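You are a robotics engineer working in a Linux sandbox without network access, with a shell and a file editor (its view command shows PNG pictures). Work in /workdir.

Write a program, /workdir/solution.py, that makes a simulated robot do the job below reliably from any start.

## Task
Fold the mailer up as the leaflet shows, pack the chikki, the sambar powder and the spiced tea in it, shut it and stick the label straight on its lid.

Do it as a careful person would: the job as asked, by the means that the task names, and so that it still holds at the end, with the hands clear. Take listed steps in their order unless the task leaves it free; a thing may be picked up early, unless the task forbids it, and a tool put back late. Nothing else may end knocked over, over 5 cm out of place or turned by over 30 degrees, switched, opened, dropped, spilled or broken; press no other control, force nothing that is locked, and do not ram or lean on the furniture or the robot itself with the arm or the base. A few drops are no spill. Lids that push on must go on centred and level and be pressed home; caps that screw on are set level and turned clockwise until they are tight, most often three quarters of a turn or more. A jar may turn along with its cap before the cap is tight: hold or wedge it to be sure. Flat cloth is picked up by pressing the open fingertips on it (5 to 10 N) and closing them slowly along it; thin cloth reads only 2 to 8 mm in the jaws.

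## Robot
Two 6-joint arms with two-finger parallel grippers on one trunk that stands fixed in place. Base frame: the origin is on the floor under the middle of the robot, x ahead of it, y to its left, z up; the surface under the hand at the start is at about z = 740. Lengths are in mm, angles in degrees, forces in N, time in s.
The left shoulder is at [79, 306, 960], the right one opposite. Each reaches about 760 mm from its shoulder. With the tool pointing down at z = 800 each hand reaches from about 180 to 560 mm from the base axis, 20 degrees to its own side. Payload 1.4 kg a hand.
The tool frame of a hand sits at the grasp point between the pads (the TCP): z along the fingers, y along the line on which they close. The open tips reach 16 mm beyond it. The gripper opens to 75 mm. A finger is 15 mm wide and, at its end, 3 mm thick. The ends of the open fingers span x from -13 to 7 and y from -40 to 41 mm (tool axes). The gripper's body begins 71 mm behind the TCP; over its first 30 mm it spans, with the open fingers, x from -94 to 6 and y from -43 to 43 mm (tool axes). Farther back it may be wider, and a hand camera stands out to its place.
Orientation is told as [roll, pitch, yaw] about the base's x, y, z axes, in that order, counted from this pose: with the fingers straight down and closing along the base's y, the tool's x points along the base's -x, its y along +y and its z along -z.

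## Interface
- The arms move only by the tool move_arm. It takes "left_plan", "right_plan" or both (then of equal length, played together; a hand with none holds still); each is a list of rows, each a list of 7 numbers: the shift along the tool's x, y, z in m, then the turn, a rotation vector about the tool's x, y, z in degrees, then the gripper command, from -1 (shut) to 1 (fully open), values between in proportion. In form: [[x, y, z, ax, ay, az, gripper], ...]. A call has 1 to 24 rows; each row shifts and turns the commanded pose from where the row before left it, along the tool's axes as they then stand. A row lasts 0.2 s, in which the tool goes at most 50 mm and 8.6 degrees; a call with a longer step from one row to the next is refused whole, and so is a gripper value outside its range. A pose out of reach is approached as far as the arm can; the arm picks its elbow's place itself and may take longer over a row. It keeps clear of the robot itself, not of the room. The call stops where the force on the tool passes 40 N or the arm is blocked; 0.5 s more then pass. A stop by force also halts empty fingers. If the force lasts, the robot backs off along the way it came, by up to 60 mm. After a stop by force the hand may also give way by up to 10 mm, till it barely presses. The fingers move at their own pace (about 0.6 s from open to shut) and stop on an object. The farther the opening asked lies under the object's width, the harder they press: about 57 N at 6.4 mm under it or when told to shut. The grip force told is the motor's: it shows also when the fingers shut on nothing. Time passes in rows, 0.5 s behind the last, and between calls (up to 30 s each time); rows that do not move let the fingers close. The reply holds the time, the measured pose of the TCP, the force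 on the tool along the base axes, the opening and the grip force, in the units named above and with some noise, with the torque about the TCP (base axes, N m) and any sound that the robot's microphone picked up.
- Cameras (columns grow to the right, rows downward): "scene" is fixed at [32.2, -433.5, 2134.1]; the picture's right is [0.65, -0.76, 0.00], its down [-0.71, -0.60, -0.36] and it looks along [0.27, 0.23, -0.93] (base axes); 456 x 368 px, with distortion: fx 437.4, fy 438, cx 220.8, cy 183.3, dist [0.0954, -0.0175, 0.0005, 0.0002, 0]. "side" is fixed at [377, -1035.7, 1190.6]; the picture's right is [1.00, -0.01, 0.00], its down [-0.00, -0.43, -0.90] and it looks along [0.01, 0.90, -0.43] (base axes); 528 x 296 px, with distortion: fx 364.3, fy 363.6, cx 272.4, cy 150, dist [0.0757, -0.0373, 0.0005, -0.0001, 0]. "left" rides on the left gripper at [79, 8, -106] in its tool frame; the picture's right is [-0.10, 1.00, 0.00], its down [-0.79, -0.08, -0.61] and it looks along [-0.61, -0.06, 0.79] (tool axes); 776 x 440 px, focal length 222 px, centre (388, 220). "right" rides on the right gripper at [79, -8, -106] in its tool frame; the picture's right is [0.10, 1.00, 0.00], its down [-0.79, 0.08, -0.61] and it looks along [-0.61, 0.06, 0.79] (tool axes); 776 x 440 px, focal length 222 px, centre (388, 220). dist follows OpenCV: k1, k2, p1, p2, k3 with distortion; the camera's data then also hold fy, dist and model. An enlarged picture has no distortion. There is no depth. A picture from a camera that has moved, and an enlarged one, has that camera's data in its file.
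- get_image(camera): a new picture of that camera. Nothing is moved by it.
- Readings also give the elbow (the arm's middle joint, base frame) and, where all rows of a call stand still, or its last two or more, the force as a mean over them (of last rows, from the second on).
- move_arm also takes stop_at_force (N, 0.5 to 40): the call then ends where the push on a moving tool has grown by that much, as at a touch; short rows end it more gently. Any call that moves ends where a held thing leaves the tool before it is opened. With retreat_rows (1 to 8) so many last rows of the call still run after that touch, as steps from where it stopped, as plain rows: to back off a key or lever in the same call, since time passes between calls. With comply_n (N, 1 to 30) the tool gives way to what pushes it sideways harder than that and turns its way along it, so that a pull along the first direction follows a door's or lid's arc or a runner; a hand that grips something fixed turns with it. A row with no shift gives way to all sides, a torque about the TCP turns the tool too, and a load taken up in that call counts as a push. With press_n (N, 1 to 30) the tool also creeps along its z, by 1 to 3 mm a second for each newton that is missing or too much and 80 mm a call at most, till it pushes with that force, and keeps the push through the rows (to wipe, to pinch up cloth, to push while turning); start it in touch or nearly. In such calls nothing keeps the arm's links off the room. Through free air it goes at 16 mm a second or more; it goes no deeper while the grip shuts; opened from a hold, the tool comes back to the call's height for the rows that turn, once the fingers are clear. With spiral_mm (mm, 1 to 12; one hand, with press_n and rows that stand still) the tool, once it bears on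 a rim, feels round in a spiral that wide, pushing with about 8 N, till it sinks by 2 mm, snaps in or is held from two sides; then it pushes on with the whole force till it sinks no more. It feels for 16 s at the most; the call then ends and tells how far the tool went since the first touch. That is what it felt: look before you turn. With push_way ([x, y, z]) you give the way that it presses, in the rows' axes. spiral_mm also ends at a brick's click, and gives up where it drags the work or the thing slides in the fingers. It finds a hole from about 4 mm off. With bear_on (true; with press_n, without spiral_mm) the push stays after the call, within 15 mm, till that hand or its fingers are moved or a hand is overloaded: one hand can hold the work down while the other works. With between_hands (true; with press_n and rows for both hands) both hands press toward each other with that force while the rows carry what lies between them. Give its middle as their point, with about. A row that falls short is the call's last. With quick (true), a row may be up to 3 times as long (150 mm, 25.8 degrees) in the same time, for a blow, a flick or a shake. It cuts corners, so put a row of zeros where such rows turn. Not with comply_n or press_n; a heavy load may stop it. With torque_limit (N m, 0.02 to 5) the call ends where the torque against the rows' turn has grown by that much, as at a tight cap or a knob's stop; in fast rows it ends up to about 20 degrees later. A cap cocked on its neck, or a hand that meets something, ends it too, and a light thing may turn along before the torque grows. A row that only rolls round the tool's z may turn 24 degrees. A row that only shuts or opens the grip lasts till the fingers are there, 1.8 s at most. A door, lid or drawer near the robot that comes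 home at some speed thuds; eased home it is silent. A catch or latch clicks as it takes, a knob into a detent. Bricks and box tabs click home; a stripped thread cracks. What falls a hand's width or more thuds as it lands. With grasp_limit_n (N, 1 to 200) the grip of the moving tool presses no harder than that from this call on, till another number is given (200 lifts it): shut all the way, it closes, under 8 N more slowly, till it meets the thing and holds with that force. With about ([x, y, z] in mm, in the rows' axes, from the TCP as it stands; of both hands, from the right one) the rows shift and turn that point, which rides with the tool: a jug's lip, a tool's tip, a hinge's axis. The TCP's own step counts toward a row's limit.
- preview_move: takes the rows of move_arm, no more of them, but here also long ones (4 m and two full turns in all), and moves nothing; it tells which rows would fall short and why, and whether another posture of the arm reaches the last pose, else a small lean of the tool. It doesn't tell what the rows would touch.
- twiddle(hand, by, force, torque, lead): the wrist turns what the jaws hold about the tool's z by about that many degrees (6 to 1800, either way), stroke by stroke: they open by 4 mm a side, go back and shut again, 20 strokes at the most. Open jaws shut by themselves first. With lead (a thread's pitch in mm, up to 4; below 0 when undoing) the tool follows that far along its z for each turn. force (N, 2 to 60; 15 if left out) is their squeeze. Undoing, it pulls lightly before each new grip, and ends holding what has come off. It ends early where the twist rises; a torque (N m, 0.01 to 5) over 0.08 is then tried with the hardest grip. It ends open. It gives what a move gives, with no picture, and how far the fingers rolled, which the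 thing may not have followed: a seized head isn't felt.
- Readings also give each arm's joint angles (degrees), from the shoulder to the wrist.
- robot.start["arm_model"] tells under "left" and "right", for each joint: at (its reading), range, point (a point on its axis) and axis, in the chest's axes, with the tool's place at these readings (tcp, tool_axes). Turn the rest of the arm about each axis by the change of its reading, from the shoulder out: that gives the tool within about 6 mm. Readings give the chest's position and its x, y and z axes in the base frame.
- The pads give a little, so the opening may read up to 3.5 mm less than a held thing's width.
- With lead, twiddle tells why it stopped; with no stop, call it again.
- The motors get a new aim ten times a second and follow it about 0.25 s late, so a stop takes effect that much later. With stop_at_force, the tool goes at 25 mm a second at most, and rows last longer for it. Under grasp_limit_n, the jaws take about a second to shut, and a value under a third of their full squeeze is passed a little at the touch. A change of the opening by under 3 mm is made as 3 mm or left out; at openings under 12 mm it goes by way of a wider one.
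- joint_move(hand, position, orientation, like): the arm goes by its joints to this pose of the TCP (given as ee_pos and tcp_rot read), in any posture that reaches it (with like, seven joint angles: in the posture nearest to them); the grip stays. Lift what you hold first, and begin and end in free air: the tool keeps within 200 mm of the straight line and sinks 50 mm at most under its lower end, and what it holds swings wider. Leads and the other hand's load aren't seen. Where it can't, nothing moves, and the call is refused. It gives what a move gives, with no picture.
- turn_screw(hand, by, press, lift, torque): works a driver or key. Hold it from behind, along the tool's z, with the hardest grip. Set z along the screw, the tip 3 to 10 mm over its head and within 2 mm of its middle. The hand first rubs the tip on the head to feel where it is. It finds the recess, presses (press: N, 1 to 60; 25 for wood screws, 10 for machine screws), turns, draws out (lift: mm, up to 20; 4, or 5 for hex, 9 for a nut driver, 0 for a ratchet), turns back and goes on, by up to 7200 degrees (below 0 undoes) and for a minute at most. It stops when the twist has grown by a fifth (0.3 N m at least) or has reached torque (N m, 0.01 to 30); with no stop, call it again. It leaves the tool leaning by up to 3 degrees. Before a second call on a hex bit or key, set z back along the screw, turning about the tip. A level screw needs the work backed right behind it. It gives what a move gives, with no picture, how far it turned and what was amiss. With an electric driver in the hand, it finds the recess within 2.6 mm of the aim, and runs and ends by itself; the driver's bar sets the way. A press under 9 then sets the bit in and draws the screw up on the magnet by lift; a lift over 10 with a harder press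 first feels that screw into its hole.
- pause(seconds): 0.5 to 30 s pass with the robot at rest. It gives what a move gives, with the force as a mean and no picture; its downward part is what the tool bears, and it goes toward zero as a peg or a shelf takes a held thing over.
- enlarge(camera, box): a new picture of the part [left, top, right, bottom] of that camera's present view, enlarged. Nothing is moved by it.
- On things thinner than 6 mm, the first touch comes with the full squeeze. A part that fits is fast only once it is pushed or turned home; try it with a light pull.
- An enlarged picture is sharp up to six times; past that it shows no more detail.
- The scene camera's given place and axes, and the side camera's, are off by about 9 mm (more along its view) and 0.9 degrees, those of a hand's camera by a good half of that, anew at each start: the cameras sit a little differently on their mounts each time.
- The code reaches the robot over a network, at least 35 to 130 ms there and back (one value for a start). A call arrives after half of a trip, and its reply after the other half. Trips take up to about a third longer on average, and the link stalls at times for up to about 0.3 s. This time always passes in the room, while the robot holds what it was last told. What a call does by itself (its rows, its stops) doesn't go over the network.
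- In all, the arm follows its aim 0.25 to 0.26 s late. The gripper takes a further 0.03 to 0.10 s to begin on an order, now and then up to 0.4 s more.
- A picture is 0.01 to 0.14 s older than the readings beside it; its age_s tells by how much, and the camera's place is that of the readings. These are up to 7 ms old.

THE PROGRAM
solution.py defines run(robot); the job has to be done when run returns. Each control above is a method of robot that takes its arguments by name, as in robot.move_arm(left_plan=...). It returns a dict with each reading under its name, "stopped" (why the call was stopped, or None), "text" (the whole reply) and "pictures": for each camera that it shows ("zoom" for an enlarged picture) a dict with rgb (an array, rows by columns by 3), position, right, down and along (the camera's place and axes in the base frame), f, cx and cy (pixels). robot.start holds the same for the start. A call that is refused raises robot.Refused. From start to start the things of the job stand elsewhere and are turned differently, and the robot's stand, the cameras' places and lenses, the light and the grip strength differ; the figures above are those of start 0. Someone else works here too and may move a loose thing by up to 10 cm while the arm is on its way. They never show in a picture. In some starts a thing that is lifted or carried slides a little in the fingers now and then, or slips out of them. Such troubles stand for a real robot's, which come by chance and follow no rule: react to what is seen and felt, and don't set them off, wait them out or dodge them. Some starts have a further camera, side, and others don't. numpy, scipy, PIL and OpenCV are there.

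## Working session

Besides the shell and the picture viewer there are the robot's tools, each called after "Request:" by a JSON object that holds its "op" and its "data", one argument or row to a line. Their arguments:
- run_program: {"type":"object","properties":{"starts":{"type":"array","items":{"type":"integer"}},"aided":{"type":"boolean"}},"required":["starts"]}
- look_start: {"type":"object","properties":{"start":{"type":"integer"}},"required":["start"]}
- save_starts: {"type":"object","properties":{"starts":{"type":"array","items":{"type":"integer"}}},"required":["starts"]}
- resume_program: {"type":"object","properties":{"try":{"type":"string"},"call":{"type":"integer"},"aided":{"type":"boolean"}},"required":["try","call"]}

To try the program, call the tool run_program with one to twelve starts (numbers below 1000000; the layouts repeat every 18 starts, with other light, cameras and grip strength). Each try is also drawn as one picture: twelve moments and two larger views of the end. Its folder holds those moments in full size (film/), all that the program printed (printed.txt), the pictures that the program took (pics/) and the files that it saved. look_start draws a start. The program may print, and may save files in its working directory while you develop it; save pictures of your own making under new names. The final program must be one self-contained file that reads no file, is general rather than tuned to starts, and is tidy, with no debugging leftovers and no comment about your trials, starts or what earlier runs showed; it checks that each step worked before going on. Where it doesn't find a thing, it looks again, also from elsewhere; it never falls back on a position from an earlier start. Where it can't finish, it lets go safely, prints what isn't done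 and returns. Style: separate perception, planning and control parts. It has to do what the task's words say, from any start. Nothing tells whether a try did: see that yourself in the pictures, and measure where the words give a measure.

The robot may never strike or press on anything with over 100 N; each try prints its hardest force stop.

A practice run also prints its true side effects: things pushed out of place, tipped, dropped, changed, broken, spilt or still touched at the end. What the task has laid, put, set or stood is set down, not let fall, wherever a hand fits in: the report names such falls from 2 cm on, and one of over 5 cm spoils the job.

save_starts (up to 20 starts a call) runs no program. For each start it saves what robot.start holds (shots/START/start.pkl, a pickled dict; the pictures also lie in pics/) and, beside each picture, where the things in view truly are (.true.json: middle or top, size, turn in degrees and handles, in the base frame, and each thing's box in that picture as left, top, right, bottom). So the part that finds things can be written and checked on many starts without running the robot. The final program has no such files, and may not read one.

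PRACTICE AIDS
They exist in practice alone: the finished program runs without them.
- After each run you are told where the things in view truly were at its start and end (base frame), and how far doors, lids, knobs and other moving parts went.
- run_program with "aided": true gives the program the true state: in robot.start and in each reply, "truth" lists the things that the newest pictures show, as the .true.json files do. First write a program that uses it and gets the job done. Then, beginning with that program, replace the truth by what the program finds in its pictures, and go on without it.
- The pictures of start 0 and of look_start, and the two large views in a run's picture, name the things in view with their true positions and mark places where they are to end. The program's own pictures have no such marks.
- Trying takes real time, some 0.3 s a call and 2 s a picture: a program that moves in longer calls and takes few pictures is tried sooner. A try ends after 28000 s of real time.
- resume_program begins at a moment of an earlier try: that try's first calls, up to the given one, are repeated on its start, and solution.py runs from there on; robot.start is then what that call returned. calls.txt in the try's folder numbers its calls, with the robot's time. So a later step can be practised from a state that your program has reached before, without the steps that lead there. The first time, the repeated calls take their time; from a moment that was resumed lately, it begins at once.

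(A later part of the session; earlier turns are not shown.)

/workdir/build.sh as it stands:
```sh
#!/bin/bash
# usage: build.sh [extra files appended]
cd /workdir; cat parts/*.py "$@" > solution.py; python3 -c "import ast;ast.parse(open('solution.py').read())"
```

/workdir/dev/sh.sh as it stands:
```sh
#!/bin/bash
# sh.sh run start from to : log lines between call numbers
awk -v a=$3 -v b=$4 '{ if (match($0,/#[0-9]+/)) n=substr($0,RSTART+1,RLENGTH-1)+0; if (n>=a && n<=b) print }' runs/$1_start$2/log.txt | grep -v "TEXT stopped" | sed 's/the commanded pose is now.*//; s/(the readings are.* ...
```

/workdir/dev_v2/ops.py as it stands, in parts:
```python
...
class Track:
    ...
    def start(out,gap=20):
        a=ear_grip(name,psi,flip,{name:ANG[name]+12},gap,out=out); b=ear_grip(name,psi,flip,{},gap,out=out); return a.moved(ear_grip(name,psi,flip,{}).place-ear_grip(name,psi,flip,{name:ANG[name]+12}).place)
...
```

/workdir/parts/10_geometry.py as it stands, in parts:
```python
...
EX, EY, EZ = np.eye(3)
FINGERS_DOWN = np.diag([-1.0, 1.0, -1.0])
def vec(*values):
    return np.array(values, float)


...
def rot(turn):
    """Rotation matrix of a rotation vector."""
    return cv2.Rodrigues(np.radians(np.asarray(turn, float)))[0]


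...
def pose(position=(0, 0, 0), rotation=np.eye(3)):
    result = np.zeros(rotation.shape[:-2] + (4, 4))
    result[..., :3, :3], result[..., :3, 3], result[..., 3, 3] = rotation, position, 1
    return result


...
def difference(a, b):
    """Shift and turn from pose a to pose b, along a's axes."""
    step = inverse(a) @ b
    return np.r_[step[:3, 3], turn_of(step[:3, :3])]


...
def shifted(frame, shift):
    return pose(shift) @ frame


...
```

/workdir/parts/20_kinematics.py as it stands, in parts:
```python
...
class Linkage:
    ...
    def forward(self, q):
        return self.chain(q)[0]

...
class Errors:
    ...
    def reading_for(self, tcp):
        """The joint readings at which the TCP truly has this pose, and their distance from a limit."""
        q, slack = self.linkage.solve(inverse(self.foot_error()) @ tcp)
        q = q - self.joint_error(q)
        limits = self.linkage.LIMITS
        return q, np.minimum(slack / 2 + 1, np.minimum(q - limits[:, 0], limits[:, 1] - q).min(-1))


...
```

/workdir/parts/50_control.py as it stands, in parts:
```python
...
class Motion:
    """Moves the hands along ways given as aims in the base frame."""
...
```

```bash
cd /workdir && for s in 2 4; do echo "#### $s"; grep -n "roll_side" runs/083_start$s/log.txt | head -3; done; n=$(grep "roll_side" runs/083_start2/log.txt | head -1 | sed 's/.*#\([0-9]*\).*/\1/'); dev/sh.sh 083 2 $n $((n+85)) | head -100
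```

```text
#### 2
326:== #283 t588 cpu78 roll_side R
376:== #327 t657 cpu84 roll_side L
404:== #352 t705 cpu99 roll_side L
#### 4
345:== #299 t566 cpu75 roll_side R
371:== #322 t601 cpu77 roll_side R
389:== #337 t624 cpu80 roll_side R
 #283 look R True q0.71/319 d [-0.2 -1.4 -0.3] E(342 17 -85) T(353 6 -86 t0) o+=44/46 t+=2/0 i+=15/15
 -> E(342 17 -85) T(353 6 -86 t0) front=87/84 back=70/69 lid=-25/-24 fe+=87/86 be+=86/85 w+=-3/-1 o+=44/46 i+=15/15 fe-=86/85 be-=88/85 w-=12/12 t-=5/0 i-=13/17
== #283 t588 cpu78 roll_side R
 choose Roll R 1.30 5 
 #284 go L [-55.1 -21.6 44.4] e [-0.6 -2.7 0.3] trim [-0.5 -0.6 0.1] F [1.9 0. -1.5] g0.0 
 choose EarGrip L 1.00 (35,-1) 
 #286 look L True q0.78/334 d [-0.8 -0.6 0.8] E(342 16 -85) T(353 6 -86 t0) 
 #287 go L [-96.2 27.7 76.6] e [-1.7 -0.6 -1.4] trim [1.4 0.5 1.2] F [3.8 2.8 -1.] g22.0 
 #288 go L [-95.8 35.3 47.6] e [0.6 -2.1 -0.3] trim [1.1 1.5 1.3] F [0.6 1. 1.3] g22.0 
 #289 go L [-95.8 35.3 47.6] e [0.4 -1. -0.3] trim [1.1 1.5 1.3] F [-0.2 -1.4 -0.4] g2.2 be-=89
 #289 grip 2.2
 #290 go L [-95.8 20.4 36.] e [1.7 -3. -2.3] trim [1.1 1.5 1.3] F [3. 2. 9.6] g2.2 back=89
 #292 look R True q0.58/272 d [1.2 0.3 -0.7] E(342 17 -84) T(353 5 -86 t0) 
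 #293 go R [179.4 -8. 86.7] e [-1.2 -1.5 -1.3] trim [0.9 1.2 1.1] F [1.3 5.1 -1.3] g59.8 
 #294 go R [105.5 -8. 111.2] e [-1.1 0.7 1.8] trim [1.5 0.8 0.2] F [2.1 3.1 -1.8] g59.8 i+=20 t+=3 fe+=87 o+=79 be+=89
 #295 go R [75.7 -8. 103.6] e [0.8 1. 1.] trim [1.1 0.3 -0.3] F [1.5 -1.2 1.8] g59.8 i+=27 t+=7 fe+=90 o+=90
 #296 go R [55.1 -8. 87.3] e [2.6 -2. -2.3] trim [-0.2 1.3 0.8] F [4.6 -3.6 3.] g59.8 i+=43 t+=28
 #297 go R [50.8 -8. 70.9] e [0.8 -1.9 0.6] trim [-0.6 2.3 0.5] F [2.2 -2.2 3.1] g59.8 t+=47
 #298 go R [52.3 -8. 54.2] e [2.6 -0.8 -1.8] trim [-0.6 2.3 1.4] F [2.8 -5.2 3.2] g49.1 t+=70
 #299 go R [58.1 -8. 39.1] e [0.6 -0.8 -1.4] trim [-0.6 2.3 2.1] F [2. -2. 3.1] g42.2 i+=47 t+=84
 #300 go R [68.4 -8. 27.3] e [-0.5 -1. 1.4] trim [-0.6 2.3 1.4] F [1.7 -3.5 3.6] g31.9 i+=59 t+=90
 #301 go R [78. -8. 21.5] e [1. -0.3 6.3] trim [-0.6 2.3 -1.7] F [-1. 0.6 7.7] g20.9 i+=74
 #302 go R [89.8 -8. 18.6] e [-0.7 -0.6 9.8] trim [-0.6 2.3 -6.6] F [-1.4 1.8 10.2] g10.6 i+=109 t+=69
 #303 go R [94.8 -8. 18.6] e [-0.1 0.1 6.1] trim [-0.6 2.3 -6.6] F [0.9 -0.2 12.3] g8.6 i+=101 t+=79
 #303 grip 8.6
 #305 go R [94.8 -14.5 98.3] e [-3.6 2.1 -6.5] trim [-0.6 2.3 -6.6] F [0.7 0.7 -2.7] g30.6 be-=86
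 #306 look R True q0.69/217 d [-2.9 -8. -1.2] E(345 16 -83) T(357 5 -84 t0) o+=89/90 t+=90/79 i+=90/101
 -> E(345 16 -83) T(357 5 -84 t0) front=87/84 back=90/89 lid=-24/-24 fe+=86/90 be+=85/90 o+=89/90 t+=90/79 i+=90/101 fe-=84/85 be-=88/86 w-=12/12 t-=6/0 i-=13/17
== #306 t621 cpu81 raise_side L
 choose Scoop L 1.27 5 
 #307 go L [-97.8 -13.7 89.7] e [5.4 6.1 6.8] trim [1.1 1.5 1.3] F [2.7 2.7 -0.6] g24.2 
 choose WallGrip R 0.93 (25,-12) 
 #309 look R True q0.75/276 d [-0.4 -0.9 0.4] E(345 16 -83) T(357 5 -84 t0) t+=90/79 i+=89/101
 #310 go R [94.8 -25.5 69.] e [0.6 -2.5 -1.2] trim [-0.5 2. 0.9] F [-0.4 0.7 1.4] g30.6 
 #311 go R [94.8 -12. 40.] e [-0.5 1.1 1.6] trim [-0.3 1.4 0.1] F [2.1 -4. 1.] g30.6 
 #312 go R [94.8 -12. 40.] e [-1.2 1.1 1.9] trim [-0.3 1.4 0.1] F [0.3 -0.4 1.6] g8.8 
 #312 grip 8.8
 #313 go R [94.8 -12. 40.] e [-1.6 -0.7 0.3] trim [-0.3 1.4 0.1] F [-0.3 1.8 14.3] g8.8 
 #315 look L True q0.66/334 d [-0.2 1.5 -0.9] E(345 16 -83) T(357 7 -84 t0) t+=90/78 i+=89/102
 #316 go L [-245. 0. 10.] e [3.3 -0.8 2.3] trim [-2.7 0.7 -1.8] F [-1.6 0.3 2.1] g30.1 back=85
 #317 go L [-242. 0. 2.] e [0.7 1.9 0.2] trim [-3.1 -0.5 -1.9] F [1.4 -3.4 2.8] g30.1 
 #318 go L [-218. 0. 2.] e [2.9 -0.9 2.3] trim [-3.1 -0.5 -1.9] F [-0.9 -0.9 1.1] g30.1 
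 #319 go L [-204.6 0. 40.3] e [-0.8 0.5 -1.5] trim [-3.1 -0.5 -1.9] F [0.6 0.7 -1.] g7.0 o-=6 t-=3 i-=24
 #320 go L [-203.8 0. 48.3] e [0.6 0.7 -1.6] trim [-3.1 -0.5 -1.9] F [-0.5 -0. -1.3] g2.0 o-=9 i-=26
 #320 grip 2.0
 #321 go L [-187.2 0. 76.5] e [-1. 1.6 -2.6] trim [-2.5 -1.2 -0.6] F [0.7 -1.8 -6.1] g2.0 o-=24
 #322 go L [-141.3 0. 110.4] e [-4.6 -0.1 -2.] trim [-0.2 -1.2 0.4] F [-3. -4.5 -2.5] g2.0 o-=52 i-=24
 #323 go L [-82.8 0. 117.9] e [-4.3 0.2 2.] trim [1.9 -1.3 -0.7] F [-4.4 -3.1 -2.] g2.0 o-=85 fe-=89 i-=21
 #325 go L [-159.5 0. 102.] e [2.4 0.5 -0.5] trim [1.9 -1.3 -0.7] F [0.5 5. -1.1] g2.0 o-=52 t-=0 i-=17
 #326 go L [-176.3 0. 143.7] e [4.1 2.8 1.6] trim [1.9 -1.3 -0.7] F [1.6 4.1 -0.9] g24.9 back=84
 #327 look L True q0.65/326 d [-0.6 -0.2 -0.4] E(345 16 -82) T(357 8 -84 t0) t+=91/78 i+=91/102 o-=45/52 t-=1/0 i-=16/18
 -> E(345 16 -82) T(357 8 -84 t0) front=86/84 back=86/84 lid=-26/-24 fe+=86/90 be+=85/90 o+=89/90 t+=91/78 i+=91/102 fe-=86/89 be-=86/85 w-=11/12 o-=45/52 i-=16/18
== #327 t657 cpu84 roll_side L
 choose Roll L 0.73 15 
 #329 look L True q0.66/263 d [-0.3 0.7 -0.6] E(345 16 -82) T(357 8 -84 t0) t+=91/78 i+=91/102
 #330 go L [-179.1 -8. 86.9] e [2.6 3. 2.1] trim [-2.1 -2.4 -1.6] F [-0.7 2.4 -1.3] g59.6 o-=45 fe-=86
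 #331 go L [-105.5 -8. 111.2] e [0.2 1. 0.5] trim [-2.2 -2.9 -1.9] F [-3.2 -0.8 -1.6] g59.6 o-=77 t-=3 fe-=87 i-=24
 #332 go L [-75.7 -8. 103.6] e [-0.3 1.3 -0.2] trim [-2. -3.5 -1.8] F [-2.4 -2.1 1.8] g59.6 be-=90 o-=90 t-=6 fe-=90 i-=31
 #333 go L [-55.1 -8. 87.3] e [-3.7 1. -2.1] trim [-0.1 -4. -0.8] F [-5.8 -2. 1.8] g59.4 t-=24 i-=48
 #334 go L [-50.8 -8. 70.9] e [3.1 0. 1.6] trim [-1.7 -4. -1.6] F [-3.7 -1.2 2.5] g59.6 t-=39 i-=51
 #335 go L [-52.3 -8. 54.2] e [-0.6 -0.6 -1.6] trim [-1.7 -4. -0.8] F [-1.1 0.9 3.8] g49.3 t-=57 i-=58
 #336 go L [-58.1 -8. 39.1] e [-0.8 -1.7 -2.] trim [-1.7 -4. 0.2] F [-1.5 0.3 3.1] g41.8 t-=73 i-=61
 #337 go L [-68.4 -8. 27.3] e [0.3 -2.9 -0.6] trim [-1.7 -4. 0.5] F [-1.1 0.1 2.5] g31.9 t-=83 i-=68
 #338 go L [-78. -8. 21.5] e [-1.6 -1.9 2.1] trim [-1.7 -4. -0.5] F [-0. -0.1 4.1] g21.6 t-=86 i-=79
#339 STOP move_arm ['left_plan'] stopped in row 2 (left hand): the held thing left the tool; 
!!! #339 rolling a side wall: stopped in row 2 (left hand): the held thing left the tool; 
#340 TEXT heard: click, click
 #340 go L [-93.4 -27.6 110.2] e [-29. -0.8 -19.1] trim [-1.7 -4. -0.5] F [1.4 5.8 -12.3] g9.5 i+=99 t+=81 t-=67 i-=113
 #341 go R [93.2 -48.4 124.5] e [0.1 1.2 1.7] trim [-0.3 1.4 0.1] F [0.6 1.9 -2.1] g31.2 t-=71 i-=110
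 park L
#342 STOP move_arm ['left_plan'] stopped in row 13 (left hand): the force on the tool passed its limit at 46 N 
 #343 go L [-195.5 43.8 240.1] e [-5.5 4.9 -0.9] trim [0. 0. 0.] F [-0.7 -1.6 -3.5] g43.1 w+=1 t-=44 front=88 fe-=86 i-=68
 park R
 #346 look L False q0.23/200 d [0. 0. 0.] E(345 16 -82) T(304 119 -98 t72) t+=91/80 i+=91/99 o-=46/52 t-=1/44 i-=16/68
 #347 look R False q0.09/141 d [0. 0. 0.] E(345 16 -82) T(304 119 -98 t72) t+=91/80 i+=91/99 o-=46/52 t-=1/44 i-=16/68
 #352 look L False q0.27/312 d [91. 8.8 -0.] E(327 106 -78) T(304 119 -98 t72) t+=91/80 i+=91/99 t-=1/44 i-=16/68
 #352 look R False q0.14/335 d [16.5 165.6 0.] E(291 130 -106) T(304 119 -98 t72) t+=91/80 i+=91/99 t-=1/44 i-=16/68
 recovered E(345 16 -82) T(304 119 -98 t72) front=87/88 back=85/87 lid=-26/-24 fe+=86/90 be+=85/90 o+=89/90 t+=91/80 i+=91/99 fe-=86/86 be-=86/85 w-=11/6 o-=46/52 t-=1/44 i-=16/68
== #352 t705 cpu99 roll_side L
 choose Roll L 0.78 15 
 choose WallGrip R 1.30 (15,-12) 
 #354 look R False q0.07/293 d [0. 0. 0.] E(345 16 -82) T(304 119 -98 t72) t+=91/80 i+=91/99 t-=1/44 i-=16/68
 #355 go R [94.8 -20.3 70.9] e [0.8 -2.9 -2.4] trim [-0.7 2.3 1.9] F [-0.2 0.3 1.2] g31.9 back=87 be-=85 w-=6 o-=52
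 #356 go R [94.8 -12. 40.] e [-0.7 2.3 1.9] trim [-0.3 1.2 0.9] F [2.4 -3.3 0.] g31.9 
 #357 go R [94.8 -12. 40.] e [-0.6 -0.8 -0.2] trim [-0.3 1.2 0.9] F [0.8 0.7 0.1] g0.0 
!!! #357 rolling a side wall: the fingers shut on nothing
 #358 go R [94.8 -30.1 112.6] e [-1. 3.5 3.1] trim [-0.3 1.2 0.9] F [-2.1 2.5 0.1] g0.0 
 park L
 park R
 #361 look L False q0.37/232 d [0. 0. 0.] E(345 16 -82) T(304 119 -98 t72) t+=91/80 i+=91/99 o-=46/52 t-=1/44 i-=16/68
 #362 look R False q0.15/111 d [0. 0. 0.] E(345 16 -82) T(304 119 -98 t72) t+=91/80 i+=91/99 o-=46/52 t-=1/44 i-=16/68
 #366 look L False q0.28/291 d [85. 13.9 0.] E(327 100 -74) T(304 119 -98 t72) t+=91/80 i+=91/99 t-=1/44 i-=16/68
 #366 look R False q0.19/329 d [27.5 180.6 0.] E(291 130 -106) T(304 119 -98 t72) t+=91/80 i+=91/99 t-=1/44 i-=16/68
 recovered E(345 16 -82) T(304 119 -98 t72) front=87/88 back=85/87 lid=-26/-21 fe+=86/90 be+=85/90 o+=89/90 t+=91/80 i+=91/99 fe-=86/86 be-=86/85 w-=11/6 o-=46/52 t-=1/44 i-=16/68
== #366 t741 cpu114 roll_side L
 choose Roll L 0.78 15 
 choose WallGrip R 1.30 (15,-12) 
 #368 look R False q0.12/293 d [0. 0. 0.] E(345 16 -82) T(304 119 -98 t72) t+=91/80 i+=91/99 t-=1/44 i-=16/68
```

```bash
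cd /workdir && grep -l "SOUND" runs/*/printed.txt runs/*/log.txt 2>/dev/null | tail -8; f=$(grep -l "SOUND" runs/*/printed.txt runs/*/log.txt 2>/dev/null | tail -1); grep -B8 -A5 "SOUND" $f | cut -c1-220 | head -70; grep -h "heard" runs/083_start*/log.txt | head -20
```

```text
runs/053_start10/log.txt
runs/055_start10/log.txt
#303 look  r q0.70/220/0 d [-0.6 -1.3  0.5] E[366.8  15.7 738.5 -87.3] front=89 back=93 lid=-32 flap=-20 fe+=87 be+=82 o+=90 t+=91 i+=90 fe-=86 be-=79 w-=12 o-=95 t-=90 i-=88 T[375, 27, 741] y-87.0 t0 t-=75 fe-=90 t+=80 
#305 look seat l q0.68/211/0 d [  9.1 -10.7  -1.1] E[373.9  22.8 738.4 -87.8] front=89 back=91 lid=-30 flap=-20 fe+=86 be+=81 o+=91 t+=92 i+=90 fe-=86 be-=83 w-=14 o-=92 t-=90 i-=89 T[375, 27, 741] y-87.0 t0 t-=75 t+=80 
#307 seated l err [-1.2 -2.7 -3.4] rot [-0.4  0.7 -0.1] off [ 0.8 -0.5  1.2] F [ 1.7  1.3 12.3] g0.0 T[375, 27, 741] y-87.0 t0 t-=81 t+=80 i-=99 o-=90 fe+=90 i+=99 front=89 o+=90 w-=15
   SOUND heard: click, click
#308  l aim [-94.  -22.4 112.6] is [-93.4 -21.3 114. ] F [-2.  -1.7 -2.3] o1 g0.0/43  T[375, 27, 741] y-87.0 t0 t-=81 t+=80 i-=99 o-=90 fe+=90 i+=99 front=89 o+=90 w-=15
#311 look seat r q0.77/161/0 d [-0.1 -0.9 -0.2] E[374.3  23.  738.4 -87.8] front=89 back=92 lid=-29 flap=-20 fe+=86 be+=81 o+=90 t+=92 i+=90 fe-=85 be-=83 w-=14 o-=92 t-=91 i-=89 T[375, 27, 741] y-87.0 t0 t-=81 t+=80 fe+
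#313 seated r err [ 1.9 -1.9 -1.9] rot [-1.2 -0.3 -0. ] off [0.1 2.5 1.7] F [ 2.1 -2.7 11.6] g0.0 T[375, 27, 741] y-87.0 t0 t-=81 t+=80 fe+=90 i+=99 front=89 o+=90 w-=15 lid=-26 back=90
#314  r aim [ 94.9 -19.4 113.1] is [ 95.1 -18.4 114.1] F [ 1.1 -1.  -0.9] o1 g0.0/44  T[375, 27, 741] y-87.0 t0 t-=81 t+=80 fe+=90 i+=99 front=89 o+=90 w-=15 lid=-26 back=90
== #315  E[374.3  23.  738.4 -87.8] front=89 back=92 lid=-29 flap=-20 fe+=86 be+=81 o+=90 t+=92 i+=90 fe-=85 be-=83 w-=14 o-=92 t-=91 i-=89
#340 TEXT heard: click, click
```

```bash
cd /workdir && for s in 4 12 1; do echo "#### $s"; n=$(grep "roll_side" runs/083_start$s/log.txt | head -1 | sed 's/.*#\([0-9]*\).*/\1/'); W=150 dev/sh.sh 083 $s $((n+7)) $((n+22)) | head -22; done
```

```text
#### 4
 #306 go L [-95.7 20.4 36.1] e [-2.8 0.5 -1.3] trim [1.2 1.1 2.7] F [1. -1.9 10.9] g2.2 back=91
 #308 look R True q0.67/273 d [0.9 -0.7 0.4] E(394 18 -89) T(403 23 -88 t0) 
 #309 go R [186.4 -8. 79.4] e [1.2 0. -1.7] trim [-0.9 -0. 1.4] F [-0. -1.7 -1.1] g59.8 o+=41
 #310 go R [105.5 -8. 111.2] e [-2.9 -0.2 2.6] trim [0.5 0.1 0.1] F [1.2 0.8 -1.8] g59.8 i+=20 t+=3 o+=79
 #311 go R [75.7 -8. 103.6] e [0.2 0.9 -0.3] trim [0.4 -0.4 0.2] F [1.9 -3.8 1.] g59.8 i+=27 fe+=90 t+=7 o+=90 be+=90
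 #312 go R [55.1 -8. 87.3] e [4.4 1. -0.2] trim [-1.8 -0.9 0.3] F [1.3 1.6 1.5] g59.8 i+=42 t+=25
 #313 go R [50.8 -8. 70.9] e [-3.3 0.2 0.6] trim [-0.2 -0.9 0.] F [4. -1.1 -0.8] g59.8 t+=48
 #314 go R [52.3 -8. 54.2] e [0.7 -0.1 -0.8] trim [-0.2 -0.9 0.4] F [0.7 1.3 2.2] g49.1 i+=48 t+=64
 #315 go R [58.1 -8. 39.1] e [-0.1 -1.7 -2.4] trim [-0.2 -0.9 1.6] F [1.8 -1.5 3.7] g42.2 i+=65 t+=68
 #316 go R [68.4 -8. 27.3] e [-0.9 -2.6 -0.5] trim [-0.2 -0.9 1.9] F [1.3 -1.9 4.4] g32.3 i+=79 t+=70
 #317 go R [78. -8. 21.5] e [1.3 -3. 0.1] trim [-0.2 -0.9 1.8] F [0.3 -2.2 4.2] g20.9 i+=94 t+=72
 #318 go R [89.8 -8. 18.6] e [0.3 -2.6 2.4] trim [-0.2 -0.9 0.6] F [0.2 -0.4 1.4] g9.9 i+=112 t+=68
 #319 go R [94.8 -8. 18.6] e [0.5 -3. 1.8] trim [-0.2 -0.9 0.6] F [1.2 -1.7 3.7] g8.6 
 #319 grip 8.6
 #321 go R [94.8 -14.5 98.3] e [-1.2 0.2 1.9] trim [-0.2 -0.9 0.6] F [-0.2 -0.1 -1.4] g30.6 i+=65 fe+=86 t+=38 o+=51 be+=88
#### 12
 #364 go L [-105. 21.5 35.8] e [-0.1 1.2 1.4] trim [-0. 0.5 1.3] F [-0.1 0.2 9.3] g2.1 back=86
 #366 look R True q0.68/290 d [0.8 -0.6 -0.4] E(334 21 -86) T(331 18 -87 t0) 
 #367 go R [183. -8. 83.1] e [-0. -1.1 0.3] trim [0. 0.9 -0.3] F [1.3 1.9 -1.] g60.0 o+=43
 #368 go R [105.5 -8. 111.2] e [-0.7 0. 0.8] trim [0.4 0.8 -0.7] F [0.8 -0.8 -2.] g59.8 be+=88 o+=78 t+=3 i+=21 fe+=87
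 #369 go R [75.7 -8. 103.6] e [-0.5 0.5 -1.5] trim [0.6 0.6 0.1] F [2.9 -3.8 0.6] g59.8 be+=90 o+=90 t+=8 i+=29 fe+=90
 #370 go R [55.1 -8. 87.3] e [4. -2.8 -1.5] trim [-1.4 2. 0.8] F [3.7 -2.9 2.4] g59.8 be-=76 t+=26 i+=43
 #371 go R [50.8 -8. 70.9] e [-1.3 -1.4 0.7] trim [-0.7 2.7 0.5] F [2.3 -0.9 2.9] g59.8 t+=47
 #372 go R [52.3 -8. 54.2] e [1.6 -0.6 -2.7] trim [-0.7 2.7 1.8] F [0.9 -2.4 3.] g49.2 t+=70 i+=45
 #373 go R [58.1 -8. 39.1] e [-0.4 0.2 -1.4] trim [-0.7 2.7 2.5] F [1.4 -1.7 3.] g42.3 t+=77 i+=55
 #374 go R [68.4 -8. 27.3] e [0.4 1.3 -0.3] trim [-0.7 2.7 2.7] F [-2.7 1.5 1.4] g33.6 t+=83 i+=68
 #375 go R [78. -8. 21.5] e [1.2 0.4 3.4] trim [-0.7 2.7 1.] F [-0.2 0.1 3.] g20.2 t+=81 i+=84
#376 STOP move_arm ['right_plan'] stopped in row 2 (right hand): the held thing left the tool; 
!!! #376 rolling a side wall: stopped in row 2 (right hand): the held thing left the tool; 
 #377 go R [95.6 -23.3 109.2] e [12.5 4.3 -9.2] trim [-0.7 2.7 1.] F [1. 1.1 -6.3] g10.2 be-=78 t+=68 i+=112
#378 STOP move_arm ['left_plan'] stopped in row 1 (right hand): the held thing left the tool; 
 #378 go L [-117.6 -18. 115.2] e [37.7 42.2 -49.6] trim [-0. 0. 0.] F [1.7 1.5 1.5] g2.1 
 park L
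 park R
#### 1
 #323 go L [-96.5 20.5 36.1] e [1.8 -2.1 -4.5] trim [1.4 1.1 0.9] F [1.4 1.5 11.6] g2.0 back=91
 #325 look R True q0.49/283 d [0.1 -5.3 0.1] E(382 -7 -89) T(392 -13 -90 t0) 
 #326 go R [183.4 -8. 82.6] e [1.3 0.4 -0.9] trim [-1. -0.3 0.7] F [-2.5 -5. 1.1] g59.6 o+=44
 #327 go R [105.5 -8. 111.2] e [-2.3 -2.2 0.7] trim [0.1 0.7 0.4] F [0.9 0.8 -3.] g59.6 fe+=88 o+=80 t+=3 i+=20 be+=89
 #328 go R [75.7 -8. 103.6] e [0.9 -1. -1.9] trim [-0.4 1.2 1.4] F [1.4 2.4 1.3] g59.6 fe+=90 o+=90 t+=8 i+=28
 #329 go R [55.1 -8. 87.3] e [3.1 -0.9 -1.9] trim [-1.9 1.7 2.3] F [3.2 -0.3 1.] g59.6 t+=31 i+=40
 #330 go R [50.8 -8. 70.9] e [-2.1 -0.2 1.1] trim [-0.9 1.8 1.8] F [2.6 -4.9 2.7] g59.6 t+=49
 #331 go R [52.3 -8. 54.2] e [1.5 0.1 -1.3] trim [-0.9 1.8 2.4] F [0.9 2.1 2.] g48.8 t+=67 i+=47 be-=88
 #332 go R [58.1 -8. 39.1] e [1.8 0.2 -0.] trim [-0.9 1.8 2.4] F [0.8 -2.8 2.6] g42.2 t+=72 i+=60
 #333 go R [68.4 -8. 27.3] e [0.4 -0.5 -1.8] trim [-0.9 1.8 3.4] F [-0.2 -0.8 1.7] g32.4 i+=80
 #334 go R [78. -8. 21.5] e [2.3 -2.6 -3.6] trim [-0.9 1.8 5.2] F [2.3 -2.2 1.8] g19.8 i+=97
#335 STOP move_arm ['right_plan'] stopped in row 2 (right hand): the held thing left the tool; 
!!! #335 rolling a side wall: stopped in row 2 (right hand): the held thing left the tool; 
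 #336 go R [95.9 -25.7 103.5] e [16.9 1. -12.9] trim [-0.9 1.8 5.2] F [1.6 1.3 -8.6] g10.8 t+=64 i+=115 be-=90
#337 STOP move_arm ['left_plan'] stopped in row 2 (right hand): the held thing left the tool; 
 #337 go L [-98.6 -21.2 112.6] e [16.7 41.3 -54.2] trim [0. 0. 0.] F [1.1 1.5 -0.8] g24.8 o-=3 t+=60 i+=106 be-=86
 park L
 park R
```

```bash
cd /workdir && for s in 0 9 16; do echo "#### $s"; grep -n '!!!' runs/083_start$s/log.txt | head -6 | cut -c1-140; done; s=16; n=$(grep -m1 "shut on nothing" runs/083_start$s/log.txt | sed 's/.*#\([0-9]*\).*/\1/'); W=170 dev/sh.sh 083 $s $((n-7)) $((n+16)) | head -36
```

```text
#### 0
47:!!! #40 moving the sambar powder aside: it keeps moving
72:!!! #62 moving the sambar powder aside: it keeps moving
97:!!! #84 moving the sambar powder aside: it keeps moving
122:!!! #107 moving the sambar powder aside: it keeps moving
147:!!! #129 moving the sambar powder aside: it keeps moving
198:!!! #175 moving the sambar powder aside: it keeps moving
#### 9
131:!!! #127 starting the front wall: the fingers shut on nothing
144:!!! #138 starting the front wall: the fingers shut on nothing
154:!!! #144 starting the front wall: stopped in row 7 (right hand): the arm was blocked (arm near the robot's body); the commanded pose is 
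160:!!! #148 Failed: starting the front wall. Not done: fold the front and back walls; fold the ears; fold the side walls; pack the cartons;
#### 16
47:!!! #40 moving the sambar powder aside: it keeps moving
72:!!! #62 moving the sambar powder aside: it keeps moving
97:!!! #84 moving the sambar powder aside: it keeps moving
122:!!! #106 moving the sambar powder aside: it keeps moving
147:!!! #128 moving the sambar powder aside: it keeps moving
198:!!! #173 moving the sambar powder aside: it keeps moving
 #383 look L True q0.65/401 d [0.3 -0.6 -0.2] E(340 24 -86) T(356 16 -87 t0) t+=10/0 i+=-10/0 t-=12/0 i-=-11/0
 #384 look R True q0.75/400 d [-1.1 -0.7 -0.1] E(340 24 -86) T(356 16 -87 t0) t+=10/0 i+=-10/0 t-=13/0 i-=-13/0
 recovered E(340 24 -86) T(356 16 -87 t0) t+=10/0 i+=-10/0 t-=13/0 i-=-13/0
== #384 t686 cpu141 start_panel R i+
 choose Lever R 0.02 1 0.0t0 1.0t0
 #386 look R True q0.91/249 d [0.3 0.1 -0.3] E(340 24 -86) T(356 16 -87 t0) t+=13/0 i+=-12/0 t-=11/0 i-=-11/0
 #387 go R [171.1 0. 13.] e [-1.6 -0.9 0.5] trim [1.1 0.6 0.] F [-0.1 1.7 3.8] g64.4 
 #388 go R [185.8 0. 2.2] e [7. 0.5 0.6] trim [1.1 0.6 0.] F [-6.9 -6.1 22.4] g64.3 
 #389 go R [182.8 0. 2.4] e [13.4 1.5 0.5] trim [1.1 0.6 0.] F [-2.4 -8. 20.3] g44.6 
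!!! #389 starting a side wall: the fingers shut on nothing
 #390 go R [186.4 0. 77.3] e [2.1 4.7 2.7] trim [1.1 0.6 0.] F [-1.7 1.9 -1.6] g44.8 
 park L
 park R
 #393 look L True q0.64/400 d [-10.1 3.6 -0.1] E(340 14 -85) T(356 6 -86 t0) t+=13/0 i+=-11/0 t-=10/0 i-=-11/0
 #394 look R True q0.77/371 d [-0.4 -0.5 -0.1] E(340 13 -85) T(356 6 -86 t0) t+=12/0 i+=-12/0 t-=11/0 i-=-11/0
 recovered E(340 13 -85) T(356 6 -86 t0) t+=12/0 i+=-12/0 t-=11/0 i-=-11/0
== #394 t704 cpu145 pick_up sambar powder 
 carry L 1.30 (0,0,0,25,(-515 17 127)) 3.9table 4.5J3 4.0table 3.4J4
 #397 look L None q0.00/0 d [0. 0. 0.] E(340 13 -85) T(356 6 -86 t0) t+=12/0 i+=-12/0 t-=11/0 i-=-11/0
 sharpen False (310 402 63) sambar T(335 400 751 y62 t0)
== #397 t714 cpu146 seek_carton sambar powder
 find True sambar powder (309 401 63) sambar T(335 400 751 y62 t0)
 -> sambar T(335 400 751 y62 t0) chikki T(584 -456 749 y71 t0) spiced T(389 -412 751 y162 t0)
 carry L 1.30 (0,0,0,25,(-515 17 127)) 3.9table 4.5J3 4.0table 3.4J4
 #403 look L None q0.00/0 d [0. 0. 0.] E(340 13 -85) T(356 6 -86 t0) t+=12/0 i+=-12/0 t-=11/0 i-=-11/0
 sharpen False (309 401 63) sambar T(335 400 751 y62 t0)
== #403 t726 cpu148 seek_carton sambar powder
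 find True sambar powder (310 400 63) sambar T(335 400 751 y62 t0)
 -> sambar T(335 400 751 y62 t0) chikki T(584 -456 749 y71 t0) spiced T(389 -412 751 y162 t0)
 carry L 1.30 (0,0,0,25,(-515 17 127)) 3.9table 4.5J3 4.0table 3.4J4
```

```bash
cd /workdir && grep -h "things\|place " runs/083_start{16,9,6,14,0}/log.txt | cut -c1-420; for s in 0 9; do n=$(grep -m1 "shut on nothing" runs/083_start$s/log.txt | sed 's/.*#\([0-9]*\).*/\1/'); echo "### $s"; W=170 dev/sh.sh 083 $s $((n-6)) $((n)) | head -10; done; grep -h "choose Lever" runs/083_start16/log.txt | head -4
```

```text
   things sambar(315 406 62) sambar T(335 400 751 y62 t0) chikki(578 -442 -105) chikki T(584 -456 749 y71 t0) spiced(344 -310 39) spiced T(352 -316 751 y-145 t0) feeder (528 -239 -92) label  T(533 -248 777 y-94 t0) edge (150 0 0) leaflet (704 30 0)
   place (335 20 -90) EarFolL -0.03 EarFolR -0.12
   things sambar(586 438 -0) sambar T(586 450 751 y4 t0) chikki(523 -256 93) chikki T(529 -251 749 y-88 t0) spiced(401 -241 10) spiced T(407 -238 751 y9 t0) feeder (624 -89 -126)  edge (216 0 -1) leaflet (746 297 0)
   place (350 -10 -90) EarFolL -0.03 EarFolR -0.03
   things sambar(279 366 -86) sambar T(282 369 751 y-91 t0) chikki(271 -291 -85) chikki T(264 -294 749 y94 t0) spiced(574 -145 -112) spiced T(569 -153 751 y-112 t0) feeder (467 -289 -80) label  T(455 -297 777 y-82 t0) edge (150 0 0) leaflet (731 244 2)
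   place (310 35 -90) LiftBaL 0.57 PushOvR 0.07 LeverR 0.54 EarFolL -0.14 ScoopR 0.33 EarFolR 0.49 EarFolR -0.15
   things sambar(354 336 65) sambar T(368 337 751 y66 t0) chikki(295 -397 7) chikki T(308 -394 749 y10 t0) spiced(550 -396 171) spiced T(561 -397 751 y-14 t0) feeder (450 -255 -108) label  T(458 -254 777 y-110 t0) edge (186 0 2) leaflet (623 261 14)
   place (325 90 -81) LeverR 0.05 EarFolL -0.15 ScoopR -0.45 EarFolR -0.35
   things sambar(374 278 73) sambar T(387 283 751 y-107 t0) chikki(456 -541 17) chikki T(466 -539 749 y-163 t0) spiced(390 -353 51) spiced T(400 -350 751 y-130 t0) feeder (605 -307 -75) label  T(614 -310 777 y-78 t0) edge (255 0 0) leaflet (764 136 10)
   place (350 -10 -90) EarFolL -0.03 EarFolR -0.03
### 0
 #620 look L True q0.76/400 d [0.7 -0.9 -0.] E(357 -2 -90) T(370 -1 -90 t0) t+=13/-1 i+=1/15 t-=16/0 i-=-13/0
 #621 look R True q0.78/399 d [-0.9 -0.4 -0.1] E(357 -3 -90) T(370 -1 -90 t0) t+=14/-1 i+=0/15 t-=16/0 i-=-14/0
 recovered E(357 -3 -90) T(370 -1 -90 t0) t+=14/-1 i+=0/15 t-=16/0 i-=-14/0
== #621 t1155 cpu240 start_panel L i-
 choose Lever L 0.04 -1 0.1t2 0.7i-
 #623 look L True q0.84/222 d [-1.6 1. 0.5] E(357 -3 -90) T(370 -1 -90 t0) t+=12/-1 i+=2/15 t-=18/0 i-=-15/0
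 #624 go L [-171.1 0. 13.] e [-1.1 4.5 11.4] trim [0.8 -3.1 0.] F [-0.5 -2.1 11.3] g66.8 
 #625 go L [-185.8 0. 2.2] e [-3.5 0.7 12.7] trim [0.8 -3.1 0.] F [4.2 -0.8 31.3] g66.5 
 #626 go L [-182.8 0. 2.4] e [-16. 3.9 12.3] trim [0.8 -3.1 0.] F [0.4 -2.1 29.6] g45.0 
!!! #626 starting a side wall: the fingers shut on nothing
### 9
 #122 look L True q0.76/371 d [0.4 0.2 -0.] E(330 -0 -79) T(327 11 -77 t0) i-=10/13
 -> E(330 -0 -79) T(327 11 -77 t0) i+=11/14 i-=10/13
== #122 t225 cpu53 start_panel R front
 choose Lever R 1.10 -1 
 #124 look R True q0.82/244 d [-0.3 -1.6 -0.4] E(331 -0 -79) T(327 11 -77 t0) 
 #125 go R [50. -62. 13.] e [5.8 2.2 1.8] trim [-4.1 -1.5 0.] F [1.4 -1.2 1.] g66.9 
 #126 go R [50. -76.9 2.2] e [5.4 0.9 8.1] trim [-4.1 -1.5 0.] F [0.5 0.2 1.] g66.9 
 #127 go R [50. -73.8 2.4] e [2.7 3. 8.7] trim [-4.1 -1.5 0.] F [-2.5 3. -0.5] g46.0 
!!! #127 starting the front wall: the fingers shut on nothing
   choose Lever R 0.02 1 0.0t0 1.0t0
   choose Lever R 0.02 1 0.0t0 0.8t0
   choose Lever R -0.15 1 -0.1t0 0.7t0
```

```bash
cd /workdir && cat parts/20_kinematics.py parts/25_shapes.py; cat dev/x_block.py | head -30; grep -n "def " parts/10_geometry.py
```

```text
# ============================================================================
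# The arms' kinematics
# ============================================================================

class Linkage:
    """Closed-form kinematics of one arm, with its measures from the robot's arm model.

    The six angles are: swing, shoulder, elbow, wrist pitch, wrist yaw, roll.
    """

    LIMITS = np.array([[-140, 140], [-88, 118], [2, 175], [-88, 88], [-88, 88], [-118, 118]], float)

    def __init__(self, model, chest):
        used = [i for i, (low, high) in enumerate(model["range"]) if high > low]
        point, axis = np.array(model["point"])[used] + chest, np.array(model["axis"])[used]
        tcp, (tool_x, _, tool_z) = np.array(model["tcp"]) + chest, np.array(model["tool_axes"])
        self.foot = vec(point[0, 0], point[0, 1], point[1, 2])
        self.offset = np.linalg.norm(point[1, :2] - point[0, :2])
        self.upper = np.linalg.norm(point[2] - point[1])
        self.fore = np.linalg.norm(point[3] - point[2])
        bend = np.arccos(unit(point[2] - point[1]) @ unit(point[3] - point[2]))
        self.crank = model["at"][used[2]] - np.degrees(bend)
        wrist = point[4] - axis[4] * ((point[4] - point[3]) @ axis[4])
        self.wrist = np.linalg.norm(wrist - point[3])
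        self.tool = vec((tcp - wrist) @ tool_x, 0, (tcp - wrist) @ tool_z)

    def chain(self, q):
        """For one posture or many: the TCP's pose, and a point and the axis of each joint."""
        swing, shoulder_angle, elbow_angle, pitch, yaw, roll = q.T[..., None]
        out, side = EX * cosd(swing) + EY * sind(swing), EY * cosd(swing) - EX * sind(swing)
        fore, pitch = shoulder_angle + elbow_angle - self.crank, shoulder_angle + elbow_angle + pitch - 90
        ahead, above = out * cosd(pitch) - EZ * sind(pitch), out * sind(pitch) + EZ * cosd(pitch)
        shoulder = self.foot + self.offset * out
        elbow = shoulder + self.upper * (out * sind(shoulder_angle) + EZ * cosd(shoulder_angle))
        knuckle = elbow + self.fore * (out * sind(fore) + EZ * cosd(fore))
        wrist = knuckle + self.wrist * ahead
        z, across = ahead * cosd(yaw) + side * sind(yaw), side * cosd(yaw) - ahead * sind(yaw)
        axes = np.stack([across * sind(roll) - above * cosd(roll), across * cosd(roll) + above * sind(roll), z], -1)
        points = np.stack([self.foot + 0 * out, shoulder, elbow, knuckle, wrist, wrist], -2)
        return pose(wrist + axes @ self.tool, axes), points, np.stack([EZ + 0 * out, side, side, side, above, z], -2)

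    def forward(self, q):
        return self.chain(q)[0]

    def solve(self, tcp):
        """For one pose or many: the joint angles, and how far the arm is from being stretched out."""
        x, y, z, place = (tcp[..., :3, column] for column in range(4))
        reach = (place - tcp[..., :3, :3] @ self.tool - self.foot).T
        swing = heading(reach)
        out = np.multiply.outer(cosd(swing), EX) + np.multiply.outer(sind(swing), EY)
        pitch = heading((dot(z, out), -z[..., 2]))
        above = (out.T * sind(pitch)).T + np.multiply.outer(cosd(pitch), EZ)
        u = np.hypot(reach[0], reach[1]) - self.offset - self.wrist * cosd(pitch)
        v = reach[2] + self.wrist * sind(pitch)
        cosine = (u * u + v * v - self.upper ** 2 - self.fore ** 2) / (2 * self.upper * self.fore)
        bend = np.degrees(np.arccos(np.clip(cosine, -1, 1)))
        shoulder = heading((v, u)) - heading((self.upper + self.fore * cosd(bend), self.fore * sind(bend)))
        elbow = bend + self.crank
        yaw = np.degrees(np.arcsin(np.clip(z[..., 1] * cosd(swing) - z[..., 0] * sind(swing), -1, 1)))
        roll = heading((-dot(x, above), dot(y, above)))
        q = np.stack([swing, shoulder, elbow, pitch + 90 - shoulder - elbow, yaw, roll], -1)
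        return q, self.upper + self.fore - np.hypot(u, v)


class Errors:
    """How an arm and its camera truly differ from their readings."""

    # joint zeros, the foot's pose, sag per metre of lever, the camera's pose on the hand, the last posture's own part
    SPREAD = np.r_[1, 1, 1, 2.5, 2.5, 3, [4] * 3, [0.7] * 3, [1.5] * 4, [6] * 3, [0.6] * 3, [0.25] * 3, [0.6] * 3]
    MOUNT, LOCAL = slice(16, 22), slice(22, 28)

    def __init__(self, linkage, mount):
        self.linkage, self.mount, self.values = linkage, mount, np.zeros(len(self.SPREAD))
        self.posture = np.zeros(6)

    def likeness(self, q):
        """How much of what was seen at the last posture holds at this one."""
        return np.exp(-((q - self.posture) ** 2).sum(-1) / (2 * 45 ** 2))

    def joint_error(self, q):
        tcp, points, axes = self.linkage.chain(q)
        lever = (tcp[..., :3, :] @ vec(-40, 0, -110, 1))[..., None, :] - points
        torque = (lever[..., 0] * axes[..., 1] - lever[..., 1] * axes[..., 0]) / 1000
        local = np.multiply.outer(self.likeness(q), self.values[self.LOCAL])
        return self.values[:6] + np.r_[0, self.values[12:16], 0] * torque + local

    def foot_error(self):
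        return pose(self.values[6:9]) @ turned(self.linkage.foot, self.values[9:12])

    def true_tcp(self, q):
        return self.foot_error() @ self.linkage.forward(q + self.joint_error(q))

    def true_mount(self):
        return pose(self.mount[:3, 3] + self.values[16:19], rot(self.values[19:22]) @ self.mount[:3, :3])

    def reading_for(self, tcp):
        """The joint readings at which the TCP truly has this pose, and their distance from a limit."""
        q, slack = self.linkage.solve(inverse(self.foot_error()) @ tcp)
        q = q - self.joint_error(q)
        limits = self.linkage.LIMITS
        return q, np.minimum(slack / 2 + 1, np.minimum(q - limits[:, 0], limits[:, 1] - q).min(-1))


def read_pose(position, angles):
    """Pose of a position and [roll, pitch, yaw] as the robot tells them."""
    return pose(position, rot(EZ * angles[2]) @ rot(EY * angles[1]) @ rot(EX * angles[0]) @ FINGERS_DOWN)


def told_angles(tcp):
    r = tcp[:3, :3] @ FINGERS_DOWN
    return [heading((r[2, 2], r[2, 1])), heading((np.hypot(r[0, 0], r[1, 0]), -r[2, 0])), heading(r[:, 0])]


# ============================================================================
# The room that a hand takes up, as balls in its tool frame
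# ============================================================================

def make_hand_balls():
    """Rows of x, y, z, radius and the side (0 for the body) that a ball moves to as the jaws open."""
    balls = []
    for back in (2, 6, 11, 17, 24, 32, 41, 51, 62):
        radius = np.interp(back, (0, 20, 40, 55, 68), (3, 9, 15, 20, 25)) / 2
        heel = np.interp(back, (0, 20, 40, 55, 68), (-8, -23, -45, -68, -95))
        for x in np.linspace(7 - radius, heel + radius, 2 + int((7 - heel) / (2.2 * radius + 3))):
            balls += [(x, s * radius, 16 - back, radius, s) for s in SIDES]
    balls += [(x, y, -73, 13, 0) for x in (-7, -32, -57, -82) for y in (-37, -12, 12, 37)]
    balls += [(-44, 0, z, 33, 0) for z in (-105, -135, -165, -195)]
    balls += [(x, 0, z, 11, 0) for x, z in ((0, -125), (20, -128), (40, -131), (62, -131))]
    return np.array(balls + [(88, 0, -118, 22, 0)], float)


HAND_BALLS = make_hand_balls()
RADII = np.r_[HAND_BALLS[:, 3], 33, 33, 33, 42, 38, 36, 36, 36, 38, 45]
STOUT = RADII > 4


def hand_balls(gap):
    return HAND_BALLS[:, :3] + np.outer(HAND_BALLS[:, 4], EY) * gap / 2


def arm_balls(errors, q, gap):
    """For one posture or many: the centres of balls (of RADII) that cover a hand, its wrist and its forearm."""
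    tcp, points, axes = errors.linkage.chain(q + errors.joint_error(q))
    elbow, knuckle, wrist, above = points[..., 2, :], points[..., 3, :], points[..., 4, :], axes[..., 4, :]
    links = [wrist + above * 35, wrist + above * 65, (wrist + knuckle) / 2 + above * 45]
    links += [knuckle + (elbow - knuckle) * part for part in (0, 0.15, 0.3, 0.45, 0.6, 0.8, 1)]
    hand = hand_balls(gap) @ np.swapaxes(tcp[..., :3, :3], -1, -2) + tcp[..., None, :3, 3]
    return apply(errors.foot_error(), np.concatenate([hand, np.stack(links, -2)], -2))


def arm_distance(points, balls):
    """How far points lie from an arm in one posture or several; the slim ends of its fingers are left out."""
    centres, flat = balls[..., STOUT, :].reshape(-1, 3), points.reshape(-1, 3)
    least = np.full(len(flat), np.inf, np.float32)
    x, y, z = np.float32(flat.T)
    for (a, b, c), radius in zip(np.float32(centres), itertools.cycle(np.float32(RADII[STOUT]))):
        np.minimum(least, np.sqrt((x - a) ** 2 + (y - b) ** 2 + (z - c) ** 2) - radius, out=least)
    return least.reshape(points.shape[:-1])


def arm_gap(a, b):
    return (arm_distance(a, b) - RADII).min()
LOGF=open('log.txt','w'); np.set_printoptions(precision=1,suppress=True,linewidth=200)
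def P(*a): print(*a,file=LOGF,flush=True)
def run(robot):
    m=Motion(robot); h=m.left
    def go(*aims,**k):
        rows=spaced(h.aim,aims,k.pop('step',35),6); r=m.take(robot.move_arm(left_plan=[h.row(a) for a in rows[:24]]))
        d=difference(h.reading,h.command); dq=h.linkage.solve(h.command)[0]-h.q
        P(len(rows),'push',h.aim.push,'lead %.0f mm %.1f deg'%(np.linalg.norm(d[:3]),np.linalg.norm(d[3:])),dq,'F',h.force,'z%.0f'%h.reading[2,3],r['stopped'])
        if r['stopped']: h.restart(0)
        return r['stopped']
    for spot,R,lat,nrow in (((400,60),stance(180),0,1),((400,60),stance(180,-45),0,1),((400,60),stance(180,-45),0,4),((400,60),stance(180,0,45),0,1),((400,60),stance(180),0.45,1),((300,100),stance(180),-0.45,1),((400,60),stance(180,-45),0,0)):
        P('==',spot,R[:,2],lat,nrow)
        a=touch((*spot,743),R); m.go(h,[h.aim.pressing(0),h.aim.pressing(0).moved(EZ*40)]); m.go(h,[a.moved(EZ*40)]); m.go(h,[a.moved(EZ*5),a])
        if nrow:
            for f in range(10,36,2):
                if go(*[a.but(push=(0,lat*f,-f))]*nrow): break
        else:
            for f in (14,18,22,26,30):
                if go(a.pressing(f)): break
                go(a)
    m.go(h,[h.aim.pressing(0),h.aim.pressing(0).moved(EZ*40)])
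15:def vec(*values):
19:def first(items):
23:def unit(v):
27:def cross(a, b):
31:def sind(angle):
35:def cosd(angle):
39:def wrap(angle, period=360.0):
43:def rot(turn):
48:def turn_of(rotation):
57:def pose(position=(0, 0, 0), rotation=np.eye(3)):
63:def nudge(six):
68:def inverse(frame):
72:def apply(frame, points):
76:def turned(point, turn):
82:def difference(a, b):
88:def blend(a, b, part):
92:def shifted(frame, shift):
96:def heading(direction):
100:def dot(a, b):
104:def units(vectors):
108:def step(value, low, high):
112:def tool_axes(pointing, closing):
```

View /workdir/start0/pics/000_side.png

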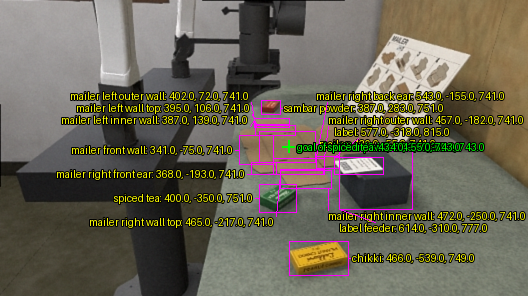

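```bash
cd /workdir && cat > dev/x_body.py <<'EOF'
import pickle
def run(robot):
    m=Motion(robot); rng=np.random.default_rng(int(abs(robot.start['left_ee_pos'][0])*10)); out=[]
    for i in range(260):
        h=m.hands[i%2]
        for _ in range(500):
            R=rot(vec(*rng.normal(size=2)*22,0))@rot(EZ*rng.uniform(0,360))@FINGERS_DOWN
            T=pose((rng.uniform(170,300),h.sign*rng.uniform(-80,380),rng.uniform(750,860)),R)
            q,mar=h.errors.reading_for(T)
            if mar>6: break
        mid=h.linkage.forward((q+h.q)/2); mid=shifted(mid,EX*60)
        rows=[]; cur=h.reading
        for F in (mid,shifted(T,EX*70),T):
            s=difference(cur,F); rows.append([*(s[:3]/1000).tolist(),*s[3:].tolist(),1.0]); cur=F
        try: t=robot.preview_move(**{h.name+'_plan':rows})['text']
        except robot.Refused as e: t='REF '+str(e)
        out.append((h.name,T,q,t))
    pickle.dump(out,open('body.pkl','wb'))
EOF
./build.sh dev/x_body.py
```

```text
(no output)
```

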